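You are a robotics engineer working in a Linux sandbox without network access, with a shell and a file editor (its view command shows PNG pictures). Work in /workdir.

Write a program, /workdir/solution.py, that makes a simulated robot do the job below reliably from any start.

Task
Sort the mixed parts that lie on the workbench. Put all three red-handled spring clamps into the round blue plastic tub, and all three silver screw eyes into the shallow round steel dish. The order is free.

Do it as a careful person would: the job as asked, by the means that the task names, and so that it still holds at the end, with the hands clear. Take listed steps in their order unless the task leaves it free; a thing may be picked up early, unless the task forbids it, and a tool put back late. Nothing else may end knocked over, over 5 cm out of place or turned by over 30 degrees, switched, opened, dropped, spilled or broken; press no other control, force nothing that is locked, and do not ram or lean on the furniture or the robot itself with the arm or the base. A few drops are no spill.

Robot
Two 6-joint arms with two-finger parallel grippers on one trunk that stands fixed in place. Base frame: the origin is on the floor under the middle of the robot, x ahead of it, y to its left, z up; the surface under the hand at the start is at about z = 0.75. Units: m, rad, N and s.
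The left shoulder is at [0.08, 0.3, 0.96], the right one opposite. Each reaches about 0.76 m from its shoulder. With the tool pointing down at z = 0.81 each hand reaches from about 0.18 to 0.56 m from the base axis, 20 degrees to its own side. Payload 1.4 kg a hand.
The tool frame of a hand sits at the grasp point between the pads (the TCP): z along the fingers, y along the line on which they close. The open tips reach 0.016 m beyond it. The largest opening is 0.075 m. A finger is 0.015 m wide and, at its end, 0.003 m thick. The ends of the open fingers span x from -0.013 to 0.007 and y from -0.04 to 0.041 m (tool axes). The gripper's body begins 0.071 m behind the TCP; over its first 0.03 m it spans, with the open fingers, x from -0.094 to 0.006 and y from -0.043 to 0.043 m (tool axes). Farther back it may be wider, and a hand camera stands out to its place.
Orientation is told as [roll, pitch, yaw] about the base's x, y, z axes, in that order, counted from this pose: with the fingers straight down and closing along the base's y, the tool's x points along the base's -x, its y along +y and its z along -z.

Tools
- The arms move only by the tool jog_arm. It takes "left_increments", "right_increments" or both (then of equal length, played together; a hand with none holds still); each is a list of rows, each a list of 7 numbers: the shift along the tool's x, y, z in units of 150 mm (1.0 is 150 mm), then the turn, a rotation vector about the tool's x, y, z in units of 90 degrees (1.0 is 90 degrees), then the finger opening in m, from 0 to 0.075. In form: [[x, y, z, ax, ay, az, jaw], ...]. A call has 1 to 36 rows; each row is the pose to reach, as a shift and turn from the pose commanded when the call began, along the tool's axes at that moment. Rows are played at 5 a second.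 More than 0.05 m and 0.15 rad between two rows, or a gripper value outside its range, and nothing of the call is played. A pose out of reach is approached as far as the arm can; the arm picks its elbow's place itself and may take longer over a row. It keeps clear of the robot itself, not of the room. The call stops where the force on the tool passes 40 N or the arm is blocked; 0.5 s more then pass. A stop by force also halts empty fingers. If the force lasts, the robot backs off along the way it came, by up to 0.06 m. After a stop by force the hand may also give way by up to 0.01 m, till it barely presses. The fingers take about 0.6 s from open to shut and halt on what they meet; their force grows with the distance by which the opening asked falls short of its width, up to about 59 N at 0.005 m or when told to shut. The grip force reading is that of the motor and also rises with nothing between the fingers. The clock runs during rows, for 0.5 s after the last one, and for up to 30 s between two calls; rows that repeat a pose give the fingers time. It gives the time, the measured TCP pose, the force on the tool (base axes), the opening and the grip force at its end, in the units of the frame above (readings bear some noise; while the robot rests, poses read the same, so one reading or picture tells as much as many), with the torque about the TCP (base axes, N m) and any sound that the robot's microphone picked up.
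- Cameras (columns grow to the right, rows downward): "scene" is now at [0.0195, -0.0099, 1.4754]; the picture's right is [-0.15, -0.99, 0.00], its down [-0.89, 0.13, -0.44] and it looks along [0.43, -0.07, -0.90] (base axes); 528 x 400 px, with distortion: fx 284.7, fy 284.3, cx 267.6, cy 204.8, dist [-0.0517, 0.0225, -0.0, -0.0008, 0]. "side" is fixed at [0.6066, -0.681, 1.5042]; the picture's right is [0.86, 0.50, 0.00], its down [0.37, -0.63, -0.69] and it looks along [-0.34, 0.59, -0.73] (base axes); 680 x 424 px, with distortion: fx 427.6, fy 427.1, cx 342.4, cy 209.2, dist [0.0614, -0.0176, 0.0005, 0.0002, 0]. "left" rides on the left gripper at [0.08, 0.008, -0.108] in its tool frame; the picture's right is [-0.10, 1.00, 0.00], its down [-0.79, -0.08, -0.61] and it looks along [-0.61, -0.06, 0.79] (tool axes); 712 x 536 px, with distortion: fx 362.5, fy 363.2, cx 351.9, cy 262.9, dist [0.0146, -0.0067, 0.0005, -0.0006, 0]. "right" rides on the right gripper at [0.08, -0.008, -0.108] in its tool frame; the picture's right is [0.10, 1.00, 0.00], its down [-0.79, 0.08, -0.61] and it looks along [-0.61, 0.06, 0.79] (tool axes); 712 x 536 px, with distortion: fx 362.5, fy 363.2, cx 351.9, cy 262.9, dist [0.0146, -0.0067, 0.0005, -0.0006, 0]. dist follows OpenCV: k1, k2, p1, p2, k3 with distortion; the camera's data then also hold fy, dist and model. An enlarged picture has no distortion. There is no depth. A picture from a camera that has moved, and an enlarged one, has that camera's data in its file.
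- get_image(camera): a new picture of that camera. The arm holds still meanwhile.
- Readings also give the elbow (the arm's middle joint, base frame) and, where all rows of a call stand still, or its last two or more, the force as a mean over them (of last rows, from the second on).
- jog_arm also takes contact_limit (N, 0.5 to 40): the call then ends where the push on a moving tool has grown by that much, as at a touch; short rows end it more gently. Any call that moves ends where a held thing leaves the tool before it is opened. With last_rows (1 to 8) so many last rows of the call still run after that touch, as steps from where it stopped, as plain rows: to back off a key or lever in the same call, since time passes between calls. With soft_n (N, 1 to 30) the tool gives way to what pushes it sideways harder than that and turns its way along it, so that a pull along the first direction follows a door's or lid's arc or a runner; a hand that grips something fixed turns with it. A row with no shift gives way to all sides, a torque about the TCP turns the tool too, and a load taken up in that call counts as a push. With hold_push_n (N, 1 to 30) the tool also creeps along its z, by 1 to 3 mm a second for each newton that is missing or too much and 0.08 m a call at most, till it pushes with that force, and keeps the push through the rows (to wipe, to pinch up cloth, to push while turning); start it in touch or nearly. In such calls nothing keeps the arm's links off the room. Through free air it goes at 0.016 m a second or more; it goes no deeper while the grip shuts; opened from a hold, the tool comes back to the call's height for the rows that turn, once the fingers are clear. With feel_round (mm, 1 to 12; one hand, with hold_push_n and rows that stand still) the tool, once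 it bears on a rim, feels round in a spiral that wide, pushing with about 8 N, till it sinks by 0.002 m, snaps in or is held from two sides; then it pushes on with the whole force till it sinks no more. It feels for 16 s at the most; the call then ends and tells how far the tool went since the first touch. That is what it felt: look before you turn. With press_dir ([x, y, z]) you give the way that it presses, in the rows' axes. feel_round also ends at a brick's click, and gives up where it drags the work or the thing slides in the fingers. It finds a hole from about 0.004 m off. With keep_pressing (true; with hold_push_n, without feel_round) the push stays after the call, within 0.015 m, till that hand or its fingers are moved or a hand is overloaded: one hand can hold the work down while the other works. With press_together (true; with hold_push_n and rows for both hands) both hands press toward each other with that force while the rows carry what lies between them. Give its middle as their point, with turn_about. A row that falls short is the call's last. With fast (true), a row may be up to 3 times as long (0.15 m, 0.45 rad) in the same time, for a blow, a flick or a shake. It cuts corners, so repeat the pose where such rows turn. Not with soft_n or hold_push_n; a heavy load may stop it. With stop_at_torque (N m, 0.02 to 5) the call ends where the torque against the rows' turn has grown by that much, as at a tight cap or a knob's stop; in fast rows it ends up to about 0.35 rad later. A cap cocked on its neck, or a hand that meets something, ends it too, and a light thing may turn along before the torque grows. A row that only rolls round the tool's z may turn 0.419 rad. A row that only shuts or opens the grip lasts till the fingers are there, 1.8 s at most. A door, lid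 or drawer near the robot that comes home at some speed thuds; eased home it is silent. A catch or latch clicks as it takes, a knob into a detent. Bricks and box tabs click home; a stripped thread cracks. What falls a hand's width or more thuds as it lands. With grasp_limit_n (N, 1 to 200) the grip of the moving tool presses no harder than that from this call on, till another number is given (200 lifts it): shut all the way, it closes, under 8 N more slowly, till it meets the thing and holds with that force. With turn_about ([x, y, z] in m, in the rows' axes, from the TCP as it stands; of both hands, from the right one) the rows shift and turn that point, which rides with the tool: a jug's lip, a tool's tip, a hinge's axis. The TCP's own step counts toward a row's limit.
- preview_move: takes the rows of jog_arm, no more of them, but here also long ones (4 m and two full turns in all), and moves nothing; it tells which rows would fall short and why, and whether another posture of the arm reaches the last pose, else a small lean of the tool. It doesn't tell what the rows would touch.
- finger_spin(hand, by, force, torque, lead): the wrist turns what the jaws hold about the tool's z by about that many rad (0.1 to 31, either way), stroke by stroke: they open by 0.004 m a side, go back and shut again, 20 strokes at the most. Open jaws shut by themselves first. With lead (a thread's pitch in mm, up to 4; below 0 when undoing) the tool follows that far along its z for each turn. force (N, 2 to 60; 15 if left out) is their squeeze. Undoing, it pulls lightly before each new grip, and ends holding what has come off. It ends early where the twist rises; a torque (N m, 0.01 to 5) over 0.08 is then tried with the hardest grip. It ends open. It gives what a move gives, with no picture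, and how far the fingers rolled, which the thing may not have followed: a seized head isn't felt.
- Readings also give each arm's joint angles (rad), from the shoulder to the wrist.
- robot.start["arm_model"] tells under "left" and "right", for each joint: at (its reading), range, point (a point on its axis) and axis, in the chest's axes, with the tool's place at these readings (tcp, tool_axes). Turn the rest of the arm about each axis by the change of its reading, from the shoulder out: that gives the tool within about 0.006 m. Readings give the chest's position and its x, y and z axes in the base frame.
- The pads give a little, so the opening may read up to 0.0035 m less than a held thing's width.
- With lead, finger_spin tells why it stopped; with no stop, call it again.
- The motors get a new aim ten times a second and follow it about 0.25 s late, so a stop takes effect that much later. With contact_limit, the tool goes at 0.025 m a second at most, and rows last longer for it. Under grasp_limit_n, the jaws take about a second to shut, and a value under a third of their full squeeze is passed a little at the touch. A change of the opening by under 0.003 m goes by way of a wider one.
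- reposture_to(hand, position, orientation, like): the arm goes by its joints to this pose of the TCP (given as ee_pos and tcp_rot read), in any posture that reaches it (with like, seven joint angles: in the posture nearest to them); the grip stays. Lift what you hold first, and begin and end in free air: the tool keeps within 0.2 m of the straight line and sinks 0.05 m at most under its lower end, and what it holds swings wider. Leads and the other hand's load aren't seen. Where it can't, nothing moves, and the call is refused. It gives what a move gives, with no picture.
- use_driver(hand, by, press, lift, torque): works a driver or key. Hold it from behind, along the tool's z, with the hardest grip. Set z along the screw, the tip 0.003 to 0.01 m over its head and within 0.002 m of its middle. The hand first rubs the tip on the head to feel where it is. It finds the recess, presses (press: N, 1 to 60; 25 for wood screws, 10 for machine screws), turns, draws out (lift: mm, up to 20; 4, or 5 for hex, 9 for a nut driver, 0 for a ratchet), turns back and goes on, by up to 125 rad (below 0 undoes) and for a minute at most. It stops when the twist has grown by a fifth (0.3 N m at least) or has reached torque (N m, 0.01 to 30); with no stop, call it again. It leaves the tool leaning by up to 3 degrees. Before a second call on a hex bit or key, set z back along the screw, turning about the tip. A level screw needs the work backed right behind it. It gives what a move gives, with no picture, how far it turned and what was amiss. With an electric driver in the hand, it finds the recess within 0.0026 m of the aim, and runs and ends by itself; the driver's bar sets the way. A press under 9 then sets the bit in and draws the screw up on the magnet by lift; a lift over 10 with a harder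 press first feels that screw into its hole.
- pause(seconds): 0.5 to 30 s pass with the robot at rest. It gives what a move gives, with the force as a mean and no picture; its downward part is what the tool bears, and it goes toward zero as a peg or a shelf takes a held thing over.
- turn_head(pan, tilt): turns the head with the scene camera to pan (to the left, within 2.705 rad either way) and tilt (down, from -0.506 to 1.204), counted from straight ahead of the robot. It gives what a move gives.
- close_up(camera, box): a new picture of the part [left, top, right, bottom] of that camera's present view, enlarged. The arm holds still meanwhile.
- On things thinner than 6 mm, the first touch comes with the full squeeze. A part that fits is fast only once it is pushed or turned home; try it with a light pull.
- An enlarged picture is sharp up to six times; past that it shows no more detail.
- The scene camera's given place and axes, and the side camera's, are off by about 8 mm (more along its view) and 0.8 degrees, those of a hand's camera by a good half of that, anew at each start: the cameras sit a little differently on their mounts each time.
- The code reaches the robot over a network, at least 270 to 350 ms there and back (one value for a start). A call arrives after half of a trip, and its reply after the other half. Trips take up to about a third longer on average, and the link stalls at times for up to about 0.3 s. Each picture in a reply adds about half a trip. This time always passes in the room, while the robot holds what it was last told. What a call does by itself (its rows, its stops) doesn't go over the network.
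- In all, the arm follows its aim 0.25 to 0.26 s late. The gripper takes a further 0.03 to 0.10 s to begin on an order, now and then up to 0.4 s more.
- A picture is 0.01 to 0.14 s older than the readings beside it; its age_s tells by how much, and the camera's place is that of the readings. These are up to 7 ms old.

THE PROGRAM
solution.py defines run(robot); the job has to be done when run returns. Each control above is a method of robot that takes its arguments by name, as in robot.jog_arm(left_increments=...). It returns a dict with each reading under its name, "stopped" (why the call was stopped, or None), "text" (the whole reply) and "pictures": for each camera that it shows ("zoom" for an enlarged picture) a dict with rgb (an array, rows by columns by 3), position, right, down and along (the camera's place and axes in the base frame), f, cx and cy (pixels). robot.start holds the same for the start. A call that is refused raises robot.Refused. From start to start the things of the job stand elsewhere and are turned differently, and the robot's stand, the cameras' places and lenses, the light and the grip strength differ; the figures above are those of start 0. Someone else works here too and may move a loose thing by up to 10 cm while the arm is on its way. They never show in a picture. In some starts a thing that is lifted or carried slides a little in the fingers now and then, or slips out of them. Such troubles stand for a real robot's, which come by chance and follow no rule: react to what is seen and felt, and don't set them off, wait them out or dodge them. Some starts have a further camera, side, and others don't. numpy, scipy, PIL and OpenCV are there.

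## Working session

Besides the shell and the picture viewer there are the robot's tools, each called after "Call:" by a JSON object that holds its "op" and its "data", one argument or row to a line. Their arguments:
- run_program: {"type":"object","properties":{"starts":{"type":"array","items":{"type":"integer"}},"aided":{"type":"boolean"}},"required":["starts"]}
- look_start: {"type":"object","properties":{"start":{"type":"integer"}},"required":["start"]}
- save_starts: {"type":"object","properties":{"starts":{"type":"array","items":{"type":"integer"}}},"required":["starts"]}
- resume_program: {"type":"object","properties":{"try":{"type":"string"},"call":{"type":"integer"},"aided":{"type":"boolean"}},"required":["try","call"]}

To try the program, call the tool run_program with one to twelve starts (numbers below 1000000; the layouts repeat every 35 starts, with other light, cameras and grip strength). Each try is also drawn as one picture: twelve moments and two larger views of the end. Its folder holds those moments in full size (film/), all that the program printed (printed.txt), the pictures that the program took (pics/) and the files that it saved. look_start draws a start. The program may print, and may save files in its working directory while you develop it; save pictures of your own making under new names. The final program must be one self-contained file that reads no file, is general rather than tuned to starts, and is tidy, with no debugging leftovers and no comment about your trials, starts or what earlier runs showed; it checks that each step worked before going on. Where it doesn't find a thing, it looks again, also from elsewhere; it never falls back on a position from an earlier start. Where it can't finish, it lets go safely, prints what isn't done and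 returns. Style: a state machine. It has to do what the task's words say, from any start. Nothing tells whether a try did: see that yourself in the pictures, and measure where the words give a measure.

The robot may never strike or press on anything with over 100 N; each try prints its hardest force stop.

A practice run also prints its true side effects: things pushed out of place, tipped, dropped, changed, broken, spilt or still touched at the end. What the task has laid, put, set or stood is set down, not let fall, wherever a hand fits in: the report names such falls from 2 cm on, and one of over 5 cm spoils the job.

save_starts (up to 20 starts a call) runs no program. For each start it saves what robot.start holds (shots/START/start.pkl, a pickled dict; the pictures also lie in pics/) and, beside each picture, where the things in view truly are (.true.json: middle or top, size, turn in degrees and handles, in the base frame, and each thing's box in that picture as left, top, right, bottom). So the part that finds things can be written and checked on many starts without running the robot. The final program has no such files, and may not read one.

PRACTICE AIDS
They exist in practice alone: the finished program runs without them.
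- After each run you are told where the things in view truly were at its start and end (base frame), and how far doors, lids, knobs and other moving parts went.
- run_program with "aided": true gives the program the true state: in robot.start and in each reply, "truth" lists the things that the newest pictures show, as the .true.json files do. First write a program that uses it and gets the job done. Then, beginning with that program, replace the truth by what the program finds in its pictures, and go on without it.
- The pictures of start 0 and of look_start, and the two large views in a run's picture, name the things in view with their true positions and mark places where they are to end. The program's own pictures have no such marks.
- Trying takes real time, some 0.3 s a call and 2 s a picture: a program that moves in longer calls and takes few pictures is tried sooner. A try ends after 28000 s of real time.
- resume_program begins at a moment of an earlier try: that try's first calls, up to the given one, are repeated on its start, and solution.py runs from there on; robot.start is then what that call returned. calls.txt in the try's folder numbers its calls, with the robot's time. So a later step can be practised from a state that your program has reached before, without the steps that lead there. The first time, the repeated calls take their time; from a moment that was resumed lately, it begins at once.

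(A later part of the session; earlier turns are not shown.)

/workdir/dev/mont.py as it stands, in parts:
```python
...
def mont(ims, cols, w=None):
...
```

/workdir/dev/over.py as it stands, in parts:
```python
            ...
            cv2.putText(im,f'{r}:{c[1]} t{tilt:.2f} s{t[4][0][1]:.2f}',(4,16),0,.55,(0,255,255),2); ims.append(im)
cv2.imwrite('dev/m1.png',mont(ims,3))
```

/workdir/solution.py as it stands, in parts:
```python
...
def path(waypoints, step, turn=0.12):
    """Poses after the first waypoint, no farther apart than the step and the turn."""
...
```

Call:
{"op": "run_program", "data": {
  "starts": [43209,120980,198751,311558,431260,530313,639899,770100,919201,32,33,34]
}}

```text
start 43209: the program ran to its end; ended at 354 s after 208 calls; force stops 0; side effects: none; picture: runs/025_start43209/film.png
truly, at the start (base frame, m): spring clamp middle [0.402, -0.063, 0.756], turned 25.0 degrees; nut tub middle [0.524, -0.142, 0.792], turned 123.0 degrees; spring clamp middle [0.474, -0.426, 0.756], turned 81.0 degrees; spring clamp middle [0.401, -0.246, 0.756], turned 109.0 degrees; screw eye middle [0.517, 0.2, 0.753], turned 12.0 degrees; steel parts dish middle [0.53, 0.05, 0.771], turned -90.0 degrees; screw eye middle [0.403, 0.025, 0.753], turned 133.0 degrees; screw eye middle [0.402, 0.17, 0.753], turned -159.0 degrees; clamp lever middle [0.416, -0.24, 0.756], turned to -0.0 degrees (shut 0.0, open 27.0); clamp lever middle [0.409, -0.077, 0.756], turned to -0.0 degrees (shut 0.0, open 27.0); clamp lever middle [0.49, -0.428, 0.756], turned to -0.0 degrees (shut 0.0, open 27.0)
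truly, at the end (base frame, m): spring clamp middle [0.524, -0.131, 0.76], turned 11.0 degrees; nut tub middle [0.525, -0.141, 0.792], turned 124.0 degrees; spring clamp middle [0.531, -0.147, 0.784], turned -166.0 degrees; spring clamp middle [0.541, -0.148, 0.772], turned -164.0 degrees; screw eye middle [0.528, 0.048, 0.77], turned -26.0 degrees; steel parts dish middle [0.53, 0.05, 0.771], turned -90.0 degrees; screw eye middle [0.524, 0.032, 0.767], turned 150.0 degrees; screw eye middle [0.544, 0.061, 0.767], turned 154.0 degrees
truly, parts that move: clamp lever turns from 0 (shut) to 27 (open) degrees: -0 at the start, -0 to -0 on the way, -0 at the end; clamp lever turns from 0 (shut) to 27 (open) degrees: -0 at the start, -0 to -0 on the way, -0 at the end; clamp lever turns from 0 (shut) to 27 (open) degrees: -0 at the start, -0 to -0 on the way, -0 at the end; clamp lever turns from 0 (shut) to 27 (open) degrees: -0 at the start, -0 to -0 on the way, -0 at the end; clamp lever turns from 0 (shut) to 27 (open) degrees: 26.5 at the start, 26.5 to 26.5 on the way, 26.5 at the end; clamp lever turns from 0 (shut) to 27 (open) degrees: 26.6 at the start, 26.6 to 26.6 on the way, 26.6 at the end; clamp lever turns from 0 (shut) to 27 (open) degrees: 26.5 at the start, 26.5 to 26.5 on the way, 26.5 at the end; clamp lever turns from 0 (shut) to 27 (open) degrees: 26.5 at the start, 26.5 to 26.5 on the way, 26.5 at the end
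screw eye 1 is in the dish
screw eye 2 is in the dish
spring clamp 1 is in the tub
spring clamp 2 is in the tub
screw eye 3 is in the dish
spring clamp 3 is in the tub
Done: the spring clamps are in the tub
Done: the screw eyes are in the dish

start 120980: the program ran to its end; ended at 337 s after 195 calls; force stops 0; side effects: none; picture: runs/025_start120980/film.png
truly, at the start (base frame, m): spring clamp middle [0.347, -0.153, 0.756], turned -172.0 degrees; nut tub middle [0.496, -0.129, 0.792], turned -30.0 degrees; spring clamp middle [0.502, -0.251, 0.756], turned -77.0 degrees; spring clamp middle [0.334, -0.357, 0.756], turned -72.0 degrees; screw eye middle [0.481, 0.364, 0.753], turned 76.0 degrees; steel parts dish middle [0.483, 0.054, 0.771], turned 2.0 degrees; screw eye middle [0.316, -0.057, 0.753], turned 79.0 degrees; screw eye middle [0.314, 0.1, 0.753], turned -75.0 degrees; clamp lever middle [0.344, -0.138, 0.756], turned to -0.0 degrees (shut 0.0, open 27.0); clamp lever middle [0.319, -0.363, 0.756], turned to -0.0 degrees (shut 0.0, open 27.0); clamp lever middle [0.487, -0.255, 0.756], turned to -0.0 degrees (shut 0.0, open 27.0); clamp tray middle [0.612, 0.36, 0.766], turned -90.0 degrees
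truly, at the end (base frame, m): spring clamp middle [0.502, -0.128, 0.772], turned -145.0 degrees; nut tub middle [0.493, -0.125, 0.792], turned -28.0 degrees; spring clamp middle [0.494, -0.114, 0.784], turned 19.0 degrees; spring clamp middle [0.495, -0.115, 0.76], turned 19.0 degrees; screw eye middle [0.478, 0.056, 0.773], turned -29.0 degrees; steel parts dish middle [0.483, 0.054, 0.771], turned 2.0 degrees; screw eye middle [0.473, 0.041, 0.767], turned 150.0 degrees; screw eye middle [0.494, 0.067, 0.767], turned -27.0 degrees
truly, parts that move: clamp lever turns from 0 (shut) to 27 (open) degrees: -0 at the start, -0 to -0 on the way, -0 at the end; clamp lever turns from 0 (shut) to 27 (open) degrees: -0 at the start, -0 to -0 on the way, -0 at the end; clamp lever turns from 0 (shut) to 27 (open) degrees: -0 at the start, -0 to -0 on the way, -0 at the end; clamp lever turns from 0 (shut) to 27 (open) degrees: -0 at the start, -0 to -0 on the way, -0 at the end; capture button slides from 0 (shut) to 2 (open) mm: -0 at the start, -0 to -0 on the way, -0 at the end; clamp lever turns from 0 (shut) to 27 (open) degrees: 27 at the start, 27 to 27 on the way, 27 at the end; clamp lever turns from 0 (shut) to 27 (open) degrees: 27 at the start, 27 to 27 on the way, 27 at the end; clamp lever turns from 0 (shut) to 27 (open) degrees: 27 at the start, 27 to 27 on the way, 27 at the end
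screw eye 1 is in the dish
screw eye 2 is in the dish
spring clamp 1 is in the tub
spring clamp 2 is in the tub
screw eye 3 is in the dish
spring clamp 3 is in the tub
Done: the spring clamps are in the tub
Done: the screw eyes are in the dish

start 198751: the program ran to its end; ended at 350 s after 195 calls; force stops 0; side effects: none; picture: runs/025_start198751/film.png
truly, at the start (base frame, m): spring clamp middle [0.272, -0.212, 0.756], turned 87.0 degrees; nut tub middle [0.452, -0.16, 0.792], turned 70.0 degrees; spring clamp middle [0.453, -0.402, 0.756], turned -96.0 degrees; spring clamp middle [0.311, -0.413, 0.756], turned -152.0 degrees; screw eye middle [0.416, 0.245, 0.753], turned -73.0 degrees; steel parts dish middle [0.439, 0.067, 0.771], turned -85.0 degrees; screw eye middle [0.299, -0.01, 0.753], turned -20.0 degrees; screw eye middle [0.33, 0.286, 0.753], turned 46.0 degrees; clamp lever middle [0.288, -0.212, 0.756], turned to -0.0 degrees (shut 0.0, open 27.0); clamp lever middle [0.302, -0.399, 0.756], turned to -0.0 degrees (shut 0.0, open 27.0); clamp lever middle [0.437, -0.401, 0.756], turned to -0.0 degrees (shut 0.0, open 27.0)
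truly, at the end (base frame, m): spring clamp middle [0.462, -0.149, 0.76], turned 13.0 degrees; nut tub middle [0.465, -0.156, 0.792], turned 69.0 degrees; spring clamp middle [0.481, -0.169, 0.78], turned -171.0 degrees; spring clamp middle [0.481, -0.16, 0.772], turned -153.0 degrees; screw eye middle [0.436, 0.063, 0.772], turned -32.0 degrees; steel parts dish middle [0.439, 0.067, 0.771], turned -85.0 degrees; screw eye middle [0.446, 0.08, 0.767], turned -30.0 degrees; screw eye middle [0.426, 0.051, 0.767], turned -34.0 degrees
truly, parts that move: clamp lever turns from 0 (shut) to 27 (open) degrees: -0 at the start, -0 to -0 on the way, -0 at the end; clamp lever turns from 0 (shut) to 27 (open) degrees: -0 at the start, -0 to -0 on the way, -0 at the end; clamp lever turns from 0 (shut) to 27 (open) degrees: -0 at the start, -0 to -0 on the way, -0 at the end; capture button slides from 0 (shut) to 2 (open) mm: -0 at the start, -0 to -0 on the way, -0 at the end; clamp lever turns from 0 (shut) to 27 (open) degrees: 27 at the start, 27 to 27 on the way, 27 at the end; clamp lever turns from 0 (shut) to 27 (open) degrees: 27 at the start, 27 to 27 on the way, 27 at the end; clamp lever turns from 0 (shut) to 27 (open) degrees: 27 at the start, 27 to 27 on the way, 27 at the end; clamp lever turns from 0 (shut) to 27 (open) degrees: 27 at the start, 27 to 27 on the way, 27 at the end
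spring clamp 1 is in the tub
screw eye 1 is in the dish
spring clamp 2 is in the tub
screw eye 2 is in the dish
screw eye 3 is in the dish
spring clamp 3 is in the tub
Done: the spring clamps are in the tub
Done: the screw eyes are in the dish

start 311558: the program ran to its end; ended at 372 s after 205 calls; force stops 0; side effects: none; picture: runs/025_start311558/film.png
truly, at the start (base frame, m): spring clamp middle [0.379, -0.26, 0.756], turned 94.0 degrees; nut tub middle [0.494, -0.293, 0.792], turned -89.0 degrees; spring clamp middle [0.521, -0.485, 0.756], turned 99.0 degrees; spring clamp middle [0.355, -0.366, 0.756], turned -65.0 degrees; screw eye middle [0.445, 0.218, 0.753], turned -34.0 degrees; steel parts dish middle [0.479, -0.028, 0.771], turned 19.0 degrees; screw eye middle [0.33, -0.038, 0.753], turned 98.0 degrees; screw eye middle [0.359, 0.125, 0.753], turned -100.0 degrees; clamp lever middle [0.341, -0.373, 0.756], turned to -0.0 degrees (shut 0.0, open 27.0); clamp lever middle [0.394, -0.258, 0.756], turned to -0.0 degrees (shut 0.0, open 27.0); clamp tray middle [0.612, 0.31, 0.766], turned -90.0 degrees; clamp lever middle [0.536, -0.482, 0.756], turned to -0.0 degrees (shut 0.0, open 27.0); eye tray middle [0.612, 0.465, 0.766], turned -90.0 degrees
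truly, at the end (base frame, m): spring clamp middle [0.508, -0.284, 0.772], turned -8.0 degrees; nut tub middle [0.497, -0.292, 0.792], turned -89.0 degrees; spring clamp middle [0.513, -0.3, 0.783], turned -178.0 degrees; spring clamp middle [0.498, -0.281, 0.76], turned -9.0 degrees; screw eye middle [0.478, -0.032, 0.773], turned -37.0 degrees; steel parts dish middle [0.479, -0.028, 0.771], turned 19.0 degrees; screw eye middle [0.49, -0.009, 0.767], turned 150.0 degrees; screw eye middle [0.495, -0.047, 0.77], turned -156.0 degrees
truly, parts that move: clamp lever turns from 0 (shut) to 27 (open) degrees: -0 at the start, -0 to -0 on the way, -0 at the end; clamp lever turns from 0 (shut) to 27 (open) degrees: -0 at the start, -0 to -0 on the way, -0 at the end; clamp lever turns from 0 (shut) to 27 (open) degrees: -0 at the start, -0 to -0 on the way, -0 at the end; clamp lever turns from 0 (shut) to 27 (open) degrees: -0 at the start, -0 to -0 on the way, -0 at the end; capture button slides from 0 (shut) to 2 (open) mm: -0 at the start, -0 to -0 on the way, -0 at the end; clamp lever turns from 0 (shut) to 27 (open) degrees: 27 at the start, 27 to 27 on the way, 27 at the end; clamp lever turns from 0 (shut) to 27 (open) degrees: 27 at the start, 27 to 27 on the way, 27 at the end; clamp lever turns from 0 (shut) to 27 (open) degrees: 27 at the start, 27 to 27 on the way, 27 at the end
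screw eye 1 is in the dish
spring clamp 1 is in the tub
screw eye 2 is in the dish
screw eye 3 is in the dish
spring clamp 2 is in the tub
spring clamp 3 is in the tub
Done: the spring clamps are in the tub
Done: the screw eyes are in the dish

start 431260: the program ran to its end; ended at 356 s after 204 calls; force stops 0; side effects: none; picture: runs/025_start431260/film.png
truly, at the start (base frame, m): spring clamp middle [0.326, -0.033, 0.756], turned 90.0 degrees; nut tub middle [0.421, -0.16, 0.792], turned 72.0 degrees; spring clamp middle [0.352, -0.338, 0.756], turned 150.0 degrees; spring clamp middle [0.398, -0.388, 0.756], turned 19.0 degrees; screw eye middle [0.368, 0.25, 0.753], turned -91.0 degrees; steel parts dish middle [0.446, 0.057, 0.771], turned 170.0 degrees; screw eye middle [0.273, -0.026, 0.753], turned 91.0 degrees; screw eye middle [0.296, 0.118, 0.753], turned -97.0 degrees; clamp lever middle [0.342, -0.032, 0.756], turned to -0.0 degrees (shut 0.0, open 27.0); clamp lever middle [0.36, -0.324, 0.756], turned to -0.0 degrees (shut 0.0, open 27.0); clamp lever middle [0.403, -0.403, 0.756], turned to -0.0 degrees (shut 0.0, open 27.0); clamp tray middle [0.562, 0.36, 0.766], turned -90.0 degrees; eye tray middle [0.562, 0.515, 0.766], turned -90.0 degrees
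truly, at the end (base frame, m): spring clamp middle [0.426, -0.157, 0.76], turned 11.0 degrees; nut tub middle [0.424, -0.162, 0.792], turned 69.0 degrees; spring clamp middle [0.437, -0.163, 0.772], turned -165.0 degrees; spring clamp middle [0.428, -0.156, 0.785], turned 11.0 degrees; screw eye middle [0.445, 0.061, 0.774], turned 146.0 degrees; steel parts dish middle [0.446, 0.057, 0.771], turned 170.0 degrees; screw eye middle [0.454, 0.08, 0.767], turned 151.0 degrees; screw eye middle [0.463, 0.043, 0.77], turned -142.0 degrees
truly, parts that move: clamp lever turns from 0 (shut) to 27 (open) degrees: -0 at the start, -0 to -0 on the way, -0 at the end; clamp lever turns from 0 (shut) to 27 (open) degrees: -0 at the start, -0 to -0 on the way, -0 at the end; clamp lever turns from 0 (shut) to 27 (open) degrees: -0 at the start, -0 to -0 on the way, -0 at the end; capture button slides from 0 (shut) to 2 (open) mm: -0 at the start, -0 to -0 on the way, -0 at the end; clamp lever turns from 0 (shut) to 27 (open) degrees: 27 at the start, 27 to 27 on the way, 27 at the end; clamp lever turns from 0 (shut) to 27 (open) degrees: 27 at the start, 27 to 27 on the way, 27 at the end; clamp lever turns from 0 (shut) to 27 (open) degrees: 27 at the start, 27 to 27 on the way, 27 at the end; clamp lever turns from 0 (shut) to 27 (open) degrees: 27 at the start, 27 to 27 on the way, 27 at the end
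screw eye 1 is in the dish
screw eye 2 is in the dish
spring clamp 1 is in the tub
spring clamp 2 is in the tub
screw eye 3 is in the dish
spring clamp 3 is in the tub
Done: the spring clamps are in the tub
Done: the screw eyes are in the dish

start 530313: the program ran to its end; ended at 349 s after 204 calls; force stops 0; side effects: none; picture: runs/025_start530313/film.png
truly, at the start (base frame, m): spring clamp middle [0.308, -0.211, 0.756], turned -11.0 degrees; nut tub middle [0.455, -0.198, 0.792], turned -82.0 degrees; spring clamp middle [0.474, -0.39, 0.756], turned 12.0 degrees; spring clamp middle [0.278, -0.367, 0.756], turned -2.0 degrees; screw eye middle [0.372, 0.168, 0.753], turned -119.0 degrees; steel parts dish middle [0.409, -0.037, 0.771], turned 91.0 degrees; screw eye middle [0.277, -0.114, 0.753], turned 91.0 degrees; screw eye middle [0.264, 0.251, 0.753], turned -72.0 degrees; clamp lever middle [0.306, -0.226, 0.756], turned to -0.0 degrees (shut 0.0, open 27.0); clamp lever middle [0.278, -0.383, 0.756], turned to -0.0 degrees (shut 0.0, open 27.0); clamp lever middle [0.479, -0.405, 0.756], turned to -0.0 degrees (shut 0.0, open 27.0); clamp tray middle [0.562, 0.31, 0.766], turned -90.0 degrees; eye tray middle [0.562, 0.465, 0.766], turned -90.0 degrees
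truly, at the end (base frame, m): spring clamp middle [0.452, -0.192, 0.784], turned 16.0 degrees; nut tub middle [0.455, -0.198, 0.792], turned -81.0 degrees; spring clamp middle [0.453, -0.186, 0.772], turned 22.0 degrees; spring clamp middle [0.458, -0.189, 0.76], turned 14.0 degrees; screw eye middle [0.419, -0.043, 0.772], turned 141.0 degrees; steel parts dish middle [0.409, -0.037, 0.771], turned 91.0 degrees; screw eye middle [0.396, -0.047, 0.767], turned 140.0 degrees; screw eye middle [0.429, -0.029, 0.767], turned -35.0 degrees
truly, parts that move: clamp lever turns from 0 (shut) to 27 (open) degrees: -0 at the start, -0 to -0 on the way, -0 at the end; clamp lever turns from 0 (shut) to 27 (open) degrees: -0 at the start, -0 to -0 on the way, -0 at the end; clamp lever turns from 0 (shut) to 27 (open) degrees: -0 at the start, -0 to -0 on the way, -0 at the end; capture button slides from 0 (shut) to 2 (open) mm: -0 at the start, -0 to -0 on the way, -0 at the end; clamp lever turns from 0 (shut) to 27 (open) degrees: 27 at the start, 27 to 27 on the way, 27 at the end; clamp lever turns from 0 (shut) to 27 (open) degrees: 27 at the start, 27 to 27 on the way, 27 at the end; clamp lever turns from 0 (shut) to 27 (open) degrees: 27 at the start, 27 to 27 on the way, 27 at the end; clamp lever turns from 0 (shut) to 27 (open) degrees: 27 at the start, 27 to 27 on the way, 27 at the end
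screw eye 1 is in the dish
screw eye 2 is in the dish
spring clamp 1 is in the tub
screw eye 3 is in the dish
spring clamp 2 is in the tub
spring clamp 3 is in the tub
Done: the spring clamps are in the tub
Done: the screw eyes are in the dish

start 639899: the program ran to its end; ended at 347 s after 196 calls; force stops 0; side effects: none; picture: runs/025_start639899/film.png
truly, at the start (base frame, m): spring clamp middle [0.348, 0.013, 0.756], turned -141.0 degrees; nut tub middle [0.443, -0.095, 0.792], turned -80.0 degrees; spring clamp middle [0.353, -0.2, 0.756], turned -35.0 degrees; spring clamp middle [0.313, -0.121, 0.756], turned -150.0 degrees; screw eye middle [0.464, 0.277, 0.753], turned 21.0 degrees; steel parts dish middle [0.488, 0.08, 0.771], turned -171.0 degrees; screw eye middle [0.327, 0.148, 0.753], turned -77.0 degrees; screw eye middle [0.31, 0.299, 0.753], turned 82.0 degrees; clamp lever middle [0.345, -0.213, 0.756], turned to -0.0 degrees (shut 0.0, open 27.0); clamp lever middle [0.304, -0.108, 0.756], turned to -0.0 degrees (shut 0.0, open 27.0); clamp lever middle [0.337, 0.025, 0.756], turned to -0.0 degrees (shut 0.0, open 27.0); capture button middle [0.625, -0.57, 0.784], slid to -0.0 (shut 0.0, open 0.002)
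truly, at the end (base frame, m): spring clamp middle [0.456, -0.098, 0.76], turned -151.0 degrees; nut tub middle [0.444, -0.094, 0.792], turned -79.0 degrees; spring clamp middle [0.439, -0.081, 0.771], turned 40.0 degrees; spring clamp middle [0.45, -0.099, 0.785], turned -147.0 degrees; screw eye middle [0.485, 0.083, 0.774], turned -25.0 degrees; steel parts dish middle [0.488, 0.08, 0.771], turned -170.0 degrees; screw eye middle [0.481, 0.065, 0.767], turned -28.0 degrees; screw eye middle [0.496, 0.097, 0.767], turned -23.0 degrees
truly, parts that move: clamp lever turns from 0 (shut) to 27 (open) degrees: -0 at the start, -0 to -0 on the way, -0 at the end; clamp lever turns from 0 (shut) to 27 (open) degrees: -0 at the start, -0 to -0 on the way, -0 at the end; clamp lever turns from 0 (shut) to 27 (open) degrees: -0 at the start, -0 to -0 on the way, -0 at the end; capture button slides from 0 (shut) to 2 (open) mm: -0 at the start, -0 to -0 on the way, -0 at the end; clamp lever turns from 0 (shut) to 27 (open) degrees: -0 at the start, -0 to -0 on the way, -0 at the end; clamp lever turns from 0 (shut) to 27 (open) degrees: 27 at the start, 27 to 27 on the way, 27 at the end; clamp lever turns from 0 (shut) to 27 (open) degrees: 27 at the start, 27 to 27 on the way, 27 at the end; clamp lever turns from 0 (shut) to 27 (open) degrees: 27 at the start, 27 to 27 on the way, 27 at the end
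screw eye 1 is in the dish
screw eye 2 is in the dish
spring clamp 1 is in the tub
spring clamp 2 is in the tub
screw eye 3 is in the dish
spring clamp 3 is in the tub
Done: the spring clamps are in the tub
Done: the screw eyes are in the dish

start 770100: the program ran to its end; ended at 357 s after 197 calls; force stops 0; side effects: none; picture: runs/025_start770100/film.png
truly, at the start (base frame, m): spring clamp middle [0.366, -0.058, 0.756], turned -10.0 degrees; nut tub middle [0.384, -0.228, 0.792], turned -90.0 degrees; spring clamp middle [0.406, -0.369, 0.756], turned -37.0 degrees; spring clamp middle [0.282, -0.256, 0.756], turned 155.0 degrees; screw eye middle [0.356, 0.206, 0.753], turned 177.0 degrees; steel parts dish middle [0.335, 0.079, 0.771], turned 85.0 degrees; screw eye middle [0.271, -0.064, 0.753], turned -178.0 degrees; screw eye middle [0.334, 0.315, 0.753], turned -84.0 degrees; clamp lever middle [0.288, -0.241, 0.756], turned to -0.0 degrees (shut 0.0, open 27.0); clamp lever middle [0.364, -0.073, 0.756], turned to -0.0 degrees (shut 0.0, open 27.0); clamp lever middle [0.397, -0.382, 0.756], turned to -0.0 degrees (shut 0.0, open 27.0)
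truly, at the end (base frame, m): spring clamp middle [0.388, -0.218, 0.76], turned 14.0 degrees; nut tub middle [0.39, -0.228, 0.792], turned -93.0 degrees; spring clamp middle [0.39, -0.22, 0.772], turned 7.0 degrees; spring clamp middle [0.38, -0.234, 0.775], turned -140.0 degrees; screw eye middle [0.33, 0.08, 0.772], turned 143.0 degrees; steel parts dish middle [0.335, 0.079, 0.771], turned 85.0 degrees; screw eye middle [0.318, 0.088, 0.767], turned -123.0 degrees; screw eye middle [0.327, 0.055, 0.771], turned -38.0 degrees; clamp lever middle [0.367, -0.226, 0.779], turned to -0.0 degrees (shut 0.0, open 27.0)
truly, parts that move: clamp lever turns from 0 (shut) to 27 (open) degrees: -0 at the start, -0 to -0 on the way, -0 at the end; clamp lever turns from 0 (shut) to 27 (open) degrees: -0 at the start, -0 to -0 on the way, -0 at the end; clamp lever turns from 0 (shut) to 27 (open) degrees: -0 at the start, -0 to -0 on the way, -0 at the end; capture button slides from 0 (shut) to 2 (open) mm: -0 at the start, -0 to -0 on the way, -0 at the end; clamp lever turns from 0 (shut) to 27 (open) degrees: 27 at the start, 27 to 27 on the way, 27 at the end; clamp lever turns from 0 (shut) to 27 (open) degrees: 27 at the start, 27 to 27 on the way, 27 at the end; clamp lever turns from 0 (shut) to 27 (open) degrees: 27 at the start, 27 to 27 on the way, 27 at the end; clamp lever turns from 0 (shut) to 27 (open) degrees: 27 at the start, 27 to 27 on the way, 27 at the end
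screw eye 1 is in the dish
screw eye 2 is in the dish
screw eye 3 is in the dish
spring clamp 1 is in the tub
spring clamp 2 is in the tub
spring clamp 3 is in the tub
Done: the spring clamps are in the tub
Done: the screw eyes are in the dish

start 919201: the program ran to its end; ended at 344 s after 199 calls; force stops 0; side effects: none; picture: runs/025_start919201/film.png
truly, at the start (base frame, m): spring clamp middle [0.364, -0.235, 0.756], turned 167.0 degrees; nut tub middle [0.51, -0.18, 0.792], turned 19.0 degrees; spring clamp middle [0.558, -0.363, 0.756], turned -61.0 degrees; spring clamp middle [0.462, -0.306, 0.756], turned 48.0 degrees; screw eye middle [0.479, 0.219, 0.753], turned -76.0 degrees; steel parts dish middle [0.499, -0.001, 0.771], turned -83.0 degrees; screw eye middle [0.355, -0.029, 0.753], turned -111.0 degrees; screw eye middle [0.399, 0.24, 0.753], turned -112.0 degrees; clamp lever middle [0.367, -0.22, 0.756], turned to -0.0 degrees (shut 0.0, open 27.0); clamp lever middle [0.475, -0.316, 0.756], turned to -0.0 degrees (shut 0.0, open 27.0); clamp tray middle [0.612, 0.31, 0.766], turned -90.0 degrees; clamp lever middle [0.544, -0.372, 0.756], turned to -0.0 degrees (shut 0.0, open 27.0); eye tray middle [0.612, 0.465, 0.766], turned -90.0 degrees
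truly, at the end (base frame, m): spring clamp middle [0.512, -0.187, 0.76], turned -166.0 degrees; nut tub middle [0.511, -0.178, 0.792], turned 20.0 degrees; spring clamp middle [0.502, -0.169, 0.782], turned 18.0 degrees; spring clamp middle [0.511, -0.174, 0.772], turned 14.0 degrees; screw eye middle [0.495, -0.001, 0.771], turned -34.0 degrees; steel parts dish middle [0.499, -0.001, 0.771], turned -83.0 degrees; screw eye middle [0.483, 0.017, 0.767], turned -152.0 degrees; screw eye middle [0.488, -0.019, 0.77], turned 146.0 degrees
truly, parts that move: clamp lever turns from 0 (shut) to 27 (open) degrees: -0 at the start, -0 to -0 on the way, -0 at the end; clamp lever turns from 0 (shut) to 27 (open) degrees: -0 at the start, -0 to -0 on the way, -0 at the end; clamp lever turns from 0 (shut) to 27 (open) degrees: -0 at the start, -0 to -0 on the way, -0 at the end; clamp lever turns from 0 (shut) to 27 (open) degrees: 27 at the start, 27 to 27 on the way, 27 at the end; clamp lever turns from 0 (shut) to 27 (open) degrees: 27 at the start, 27 to 27 on the way, 27 at the end; clamp lever turns from 0 (shut) to 27 (open) degrees: 27 at the start, 27 to 27 on the way, 27 at the end; clamp lever turns from 0 (shut) to 27 (open) degrees: 27 at the start, 27 to 27 on the way, 27 at the end; clamp lever turns from 0 (shut) to 27 (open) degrees: 27 at the start, 27 to 27 on the way, 27 at the end
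screw eye 1 is in the dish
spring clamp 1 is in the tub
screw eye 2 is in the dish
screw eye 3 is in the dish
spring clamp 2 is in the tub
spring clamp 3 is in the tub
Done: the spring clamps are in the tub
Done: the screw eyes are in the dish

start 32: the program ran to its end; ended at 365 s after 199 calls; force stops 0; side effects: none; picture: runs/025_start32/film.png
truly, at the start (base frame, m): spring clamp middle [0.378, -0.116, 0.756], turned 89.0 degrees; nut tub middle [0.503, -0.184, 0.792], turned 69.0 degrees; spring clamp middle [0.515, -0.331, 0.756], turned -77.0 degrees; spring clamp middle [0.319, -0.392, 0.756], turned -149.0 degrees; screw eye middle [0.485, 0.15, 0.753], turned -136.0 degrees; steel parts dish middle [0.506, 0.016, 0.771], turned 1.0 degrees; screw eye middle [0.344, 0.102, 0.753], turned 56.0 degrees; screw eye middle [0.326, 0.242, 0.753], turned -121.0 degrees; clamp lever middle [0.393, -0.115, 0.756], turned to -0.0 degrees (shut 0.0, open 27.0); clamp lever middle [0.31, -0.379, 0.756], turned to -0.0 degrees (shut 0.0, open 27.0); clamp lever middle [0.5, -0.335, 0.756], turned to -0.0 degrees (shut 0.0, open 27.0); clamp tray middle [0.612, 0.31, 0.766], turned -90.0 degrees; eye tray middle [0.612, 0.465, 0.766], turned -90.0 degrees
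truly, at the end (base frame, m): spring clamp middle [0.503, -0.165, 0.771], turned 54.0 degrees; nut tub middle [0.507, -0.176, 0.792], turned 76.0 degrees; spring clamp middle [0.505, -0.162, 0.783], turned 35.0 degrees; spring clamp middle [0.517, -0.183, 0.76], turned -160.0 degrees; screw eye middle [0.503, 0.02, 0.775], turned 149.0 degrees; steel parts dish middle [0.506, 0.016, 0.771], turned 1.0 degrees; screw eye middle [0.514, -0.002, 0.771], turned 39.0 degrees; screw eye middle [0.515, 0.034, 0.767], turned 151.0 degrees
truly, parts that move: clamp lever turns from 0 (shut) to 27 (open) degrees: -0 at the start, -0 to -0 on the way, -0 at the end; clamp lever turns from 0 (shut) to 27 (open) degrees: -0 at the start, -0 to -0 on the way, -0 at the end; clamp lever turns from 0 (shut) to 27 (open) degrees: -0 at the start, -0 to -0 on the way, -0 at the end; clamp lever turns from 0 (shut) to 27 (open) degrees: -0 at the start, -0 to -0 on the way, -0 at the end; clamp lever turns from 0 (shut) to 27 (open) degrees: 27 at the start, 27 to 27 on the way, 27 at the end; clamp lever turns from 0 (shut) to 27 (open) degrees: 27 at the start, 27 to 27 on the way, 27 at the end; clamp lever turns from 0 (shut) to 27 (open) degrees: 27 at the start, 27 to 27 on the way, 27 at the end; clamp lever turns from 0 (shut) to 27 (open) degrees: 27 at the start, 27 to 27 on the way, 27 at the end
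spring clamp 1 is in the tub
screw eye 1 is in the dish
screw eye 2 is in the dish
spring clamp 2 is in the tub
screw eye 3 is in the dish
spring clamp 3 is in the tub
Done: the spring clamps are in the tub
Done: the screw eyes are in the dish

start 33: the program ran to its end; ended at 348 s after 201 calls; force stops 0; side effects: none; picture: runs/025_start33/film.png
truly, at the start (base frame, m): spring clamp middle [0.431, -0.099, 0.756], turned -4.0 degrees; nut tub middle [0.465, -0.184, 0.792], turned 86.0 degrees; spring clamp middle [0.408, -0.467, 0.756], turned -152.0 degrees; spring clamp middle [0.35, -0.29, 0.756], turned 141.0 degrees; screw eye middle [0.437, 0.299, 0.753], turned 59.0 degrees; steel parts dish middle [0.48, 0.0, 0.771], turned -90.0 degrees; screw eye middle [0.333, 0.058, 0.753], turned 103.0 degrees; screw eye middle [0.354, 0.166, 0.753], turned 42.0 degrees; clamp lever middle [0.36, -0.277, 0.756], turned to -0.0 degrees (shut 0.0, open 27.0); clamp lever middle [0.431, -0.115, 0.756], turned to -0.0 degrees (shut 0.0, open 27.0); clamp lever middle [0.4, -0.454, 0.756], turned to -0.0 degrees (shut 0.0, open 27.0)
truly, at the end (base frame, m): spring clamp middle [0.47, -0.183, 0.784], turned 32.0 degrees; nut tub middle [0.47, -0.186, 0.792], turned 86.0 degrees; spring clamp middle [0.483, -0.195, 0.771], turned -174.0 degrees; spring clamp middle [0.479, -0.19, 0.76], turned -167.0 degrees; screw eye middle [0.478, 0.002, 0.77], turned -37.0 degrees; steel parts dish middle [0.48, 0.0, 0.771], turned -90.0 degrees; screw eye middle [0.489, 0.018, 0.767], turned 145.0 degrees; screw eye middle [0.47, -0.018, 0.767], turned -39.0 degrees
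truly, parts that move: clamp lever turns from 0 (shut) to 27 (open) degrees: -0 at the start, -0 to -0 on the way, -0 at the end; clamp lever turns from 0 (shut) to 27 (open) degrees: -0 at the start, -0 to -0 on the way, -0 at the end; clamp lever turns from 0 (shut) to 27 (open) degrees: -0 at the start, -0 to -0 on the way, -0 at the end; clamp lever turns from 0 (shut) to 27 (open) degrees: 27 at the start, 27 to 27 on the way, 27 at the end; clamp lever turns from 0 (shut) to 27 (open) degrees: 27 at the start, 27 to 27 on the way, 27 at the end; clamp lever turns from 0 (shut) to 27 (open) degrees: 27 at the start, 27 to 27 on the way, 27 at the end; clamp lever turns from 0 (shut) to 27 (open) degrees: 27 at the start, 27 to 27 on the way, 27 at the end; clamp lever turns from 0 (shut) to 27 (open) degrees: 27 at the start, 27 to 27 on the way, 27 at the end
screw eye 1 is in the dish
screw eye 2 is in the dish
spring clamp 1 is in the tub
spring clamp 2 is in the tub
screw eye 3 is in the dish
spring clamp 3 is in the tub
Done: the spring clamps are in the tub
Done: the screw eyes are in the dish

start 34: the program ran to its end; ended at 355 s after 201 calls; force stops 0; side effects: none; picture: runs/025_start34/film.png
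truly, at the start (base frame, m): spring clamp middle [0.283, -0.218, 0.756], turned -5.0 degrees; nut tub middle [0.452, -0.264, 0.792], turned -176.0 degrees; spring clamp middle [0.453, -0.478, 0.756], turned -89.0 degrees; spring clamp middle [0.355, -0.367, 0.756], turned 77.0 degrees; screw eye middle [0.363, 0.283, 0.753], turned -102.0 degrees; steel parts dish middle [0.426, -0.085, 0.771], turned 17.0 degrees; screw eye middle [0.272, 0.001, 0.753], turned -170.0 degrees; screw eye middle [0.307, 0.164, 0.753], turned 63.0 degrees; clamp lever middle [0.282, -0.234, 0.756], turned to -0.0 degrees (shut 0.0, open 27.0); clamp lever middle [0.37, -0.37, 0.756], turned to -0.0 degrees (shut 0.0, open 27.0); clamp tray middle [0.562, 0.31, 0.766], turned -90.0 degrees; clamp lever middle [0.437, -0.479, 0.756], turned to -0.0 degrees (shut 0.0, open 27.0); eye tray middle [0.562, 0.465, 0.766], turned -90.0 degrees
truly, at the end (base frame, m): spring clamp middle [0.464, -0.258, 0.76], turned -2.0 degrees; nut tub middle [0.458, -0.268, 0.792], turned -180.0 degrees; spring clamp middle [0.46, -0.259, 0.784], turned 2.0 degrees; spring clamp middle [0.468, -0.276, 0.772], turned -175.0 degrees; screw eye middle [0.426, -0.085, 0.774], turned 132.0 degrees; steel parts dish middle [0.426, -0.085, 0.771], turned 17.0 degrees; screw eye middle [0.419, -0.07, 0.767], turned -146.0 degrees; screw eye middle [0.442, -0.099, 0.767], turned 30.0 degrees
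truly, parts that move: clamp lever turns from 0 (shut) to 27 (open) degrees: -0 at the start, -0 to -0 on the way, -0 at the end; clamp lever turns from 0 (shut) to 27 (open) degrees: -0 at the start, -0 to -0 on the way, -0 at the end; clamp lever turns from 0 (shut) to 27 (open) degrees: -0 at the start, -0 to -0 on the way, -0 at the end; clamp lever turns from 0 (shut) to 27 (open) degrees: 27 at the start, 27 to 27 on the way, 27 at the end; clamp lever turns from 0 (shut) to 27 (open) degrees: 27 at the start, 27 to 27 on the way, 27 at the end; clamp lever turns from 0 (shut) to 27 (open) degrees: 27 at the start, 27 to 27 on the way, 27 at the end; capture button slides from 0 (shut) to 2 (open) mm: -0 at the start, -0 to -0 on the way, -0 at the end; clamp lever turns from 0 (shut) to 27 (open) degrees: 27 at the start, 27 to 27 on the way, 27 at the end
screw eye 1 is in the dish
spring clamp 1 is in the tub
screw eye 2 is in the dish
screw eye 3 is in the dish
spring clamp 2 is in the tub
spring clamp 3 is in the tub
Done: the spring clamps are in the tub
Done: the screw eyes are in the dish
```

```bash
cd /workdir && rm -f dev/m1.png && ls runs/025_start32/pics | tail -4 && python - <<'E'
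import sys,glob,cv2
sys.path.insert(0,'dev'); from mont import mont
ims=[]
for s in [43209,120980,198751,311558,431260,530313,639899,770100,919201,32,33,34]:
    f=sorted(p for p in glob.glob(f'runs/025_start{s}/pics/*') if p.endswith(('.png','.jpg')))[-2]
    im=cv2.imread(f); h,w=im.shape[:2]
    im=im[int(.18*h):int(.78*h),int(.15*w):int(.9*w)].copy()
    cv2.putText(im,str(s),(6,22),0,.7,(0,255,255),2); ims.append(im)
cv2.imwrite('dev/m1.png',mont(ims,3,500))
E
cmp solution.py runs/025_start34/solution.py && echo "solution.py = the file that ran"
```

```text
233_zoom.json
233_zoom.png
234_zoom.json
234_zoom.png
solution.py = the file that ran
```

View /workdir/dev/m1.png

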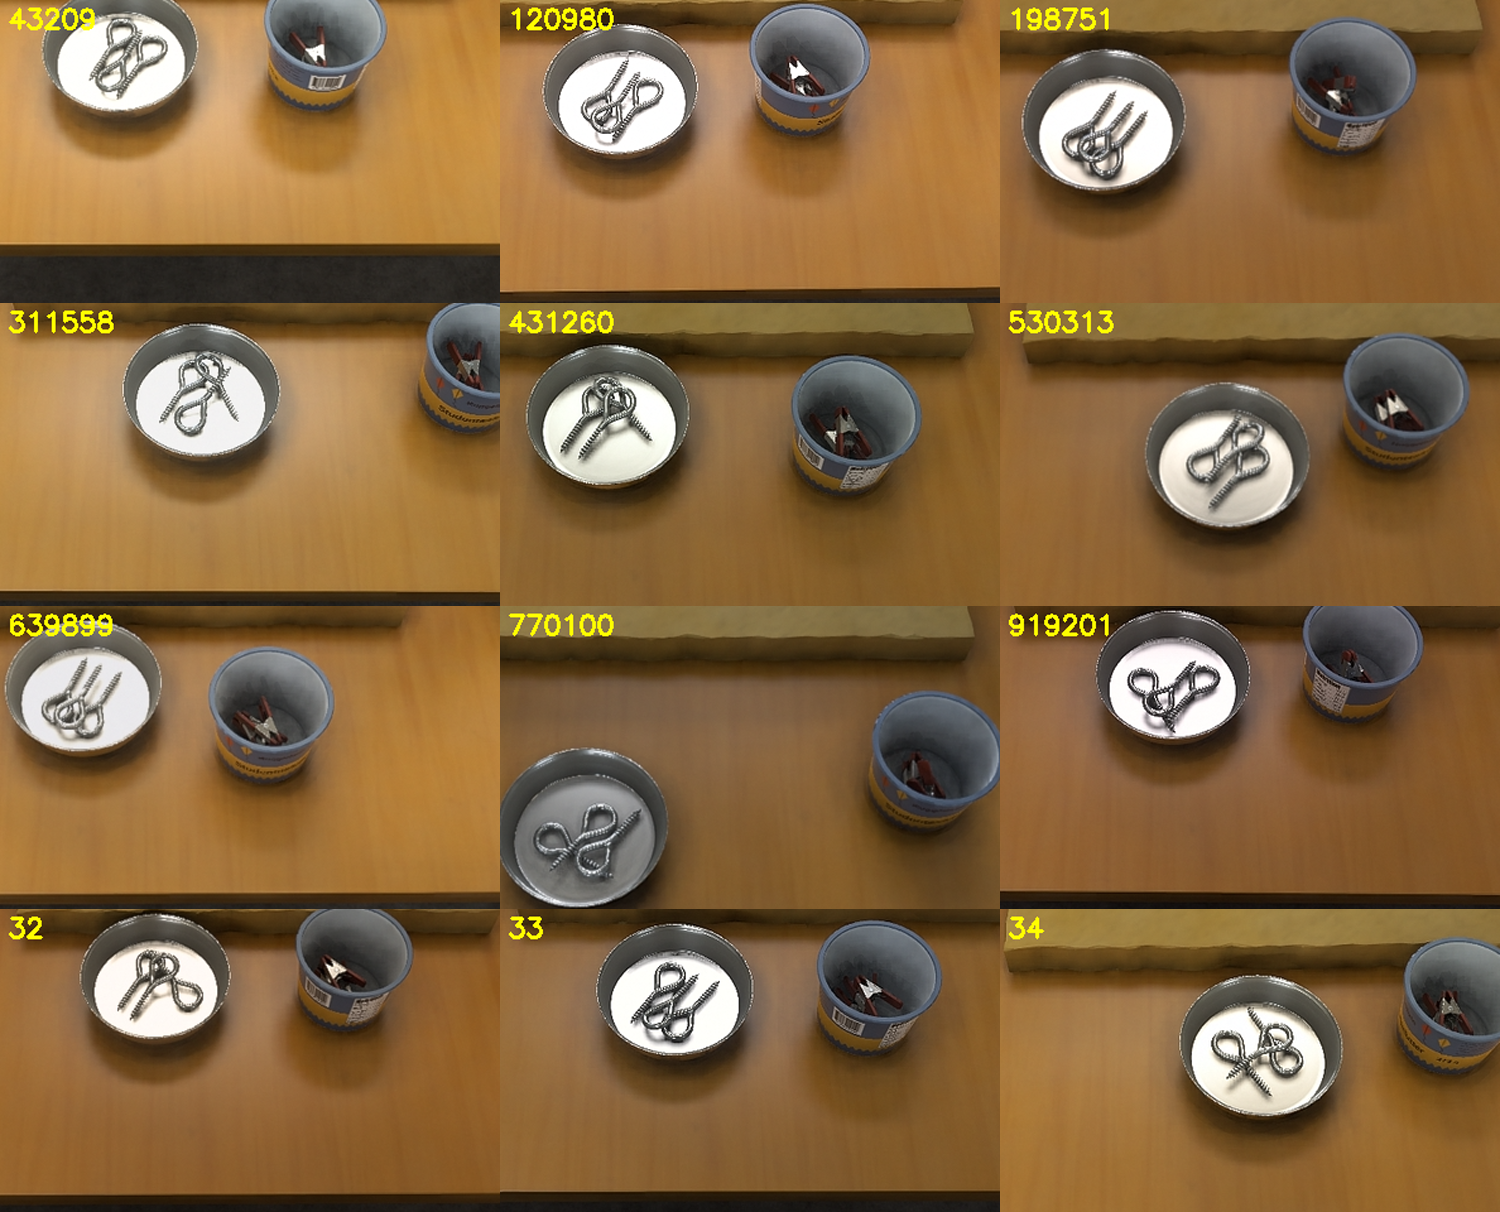

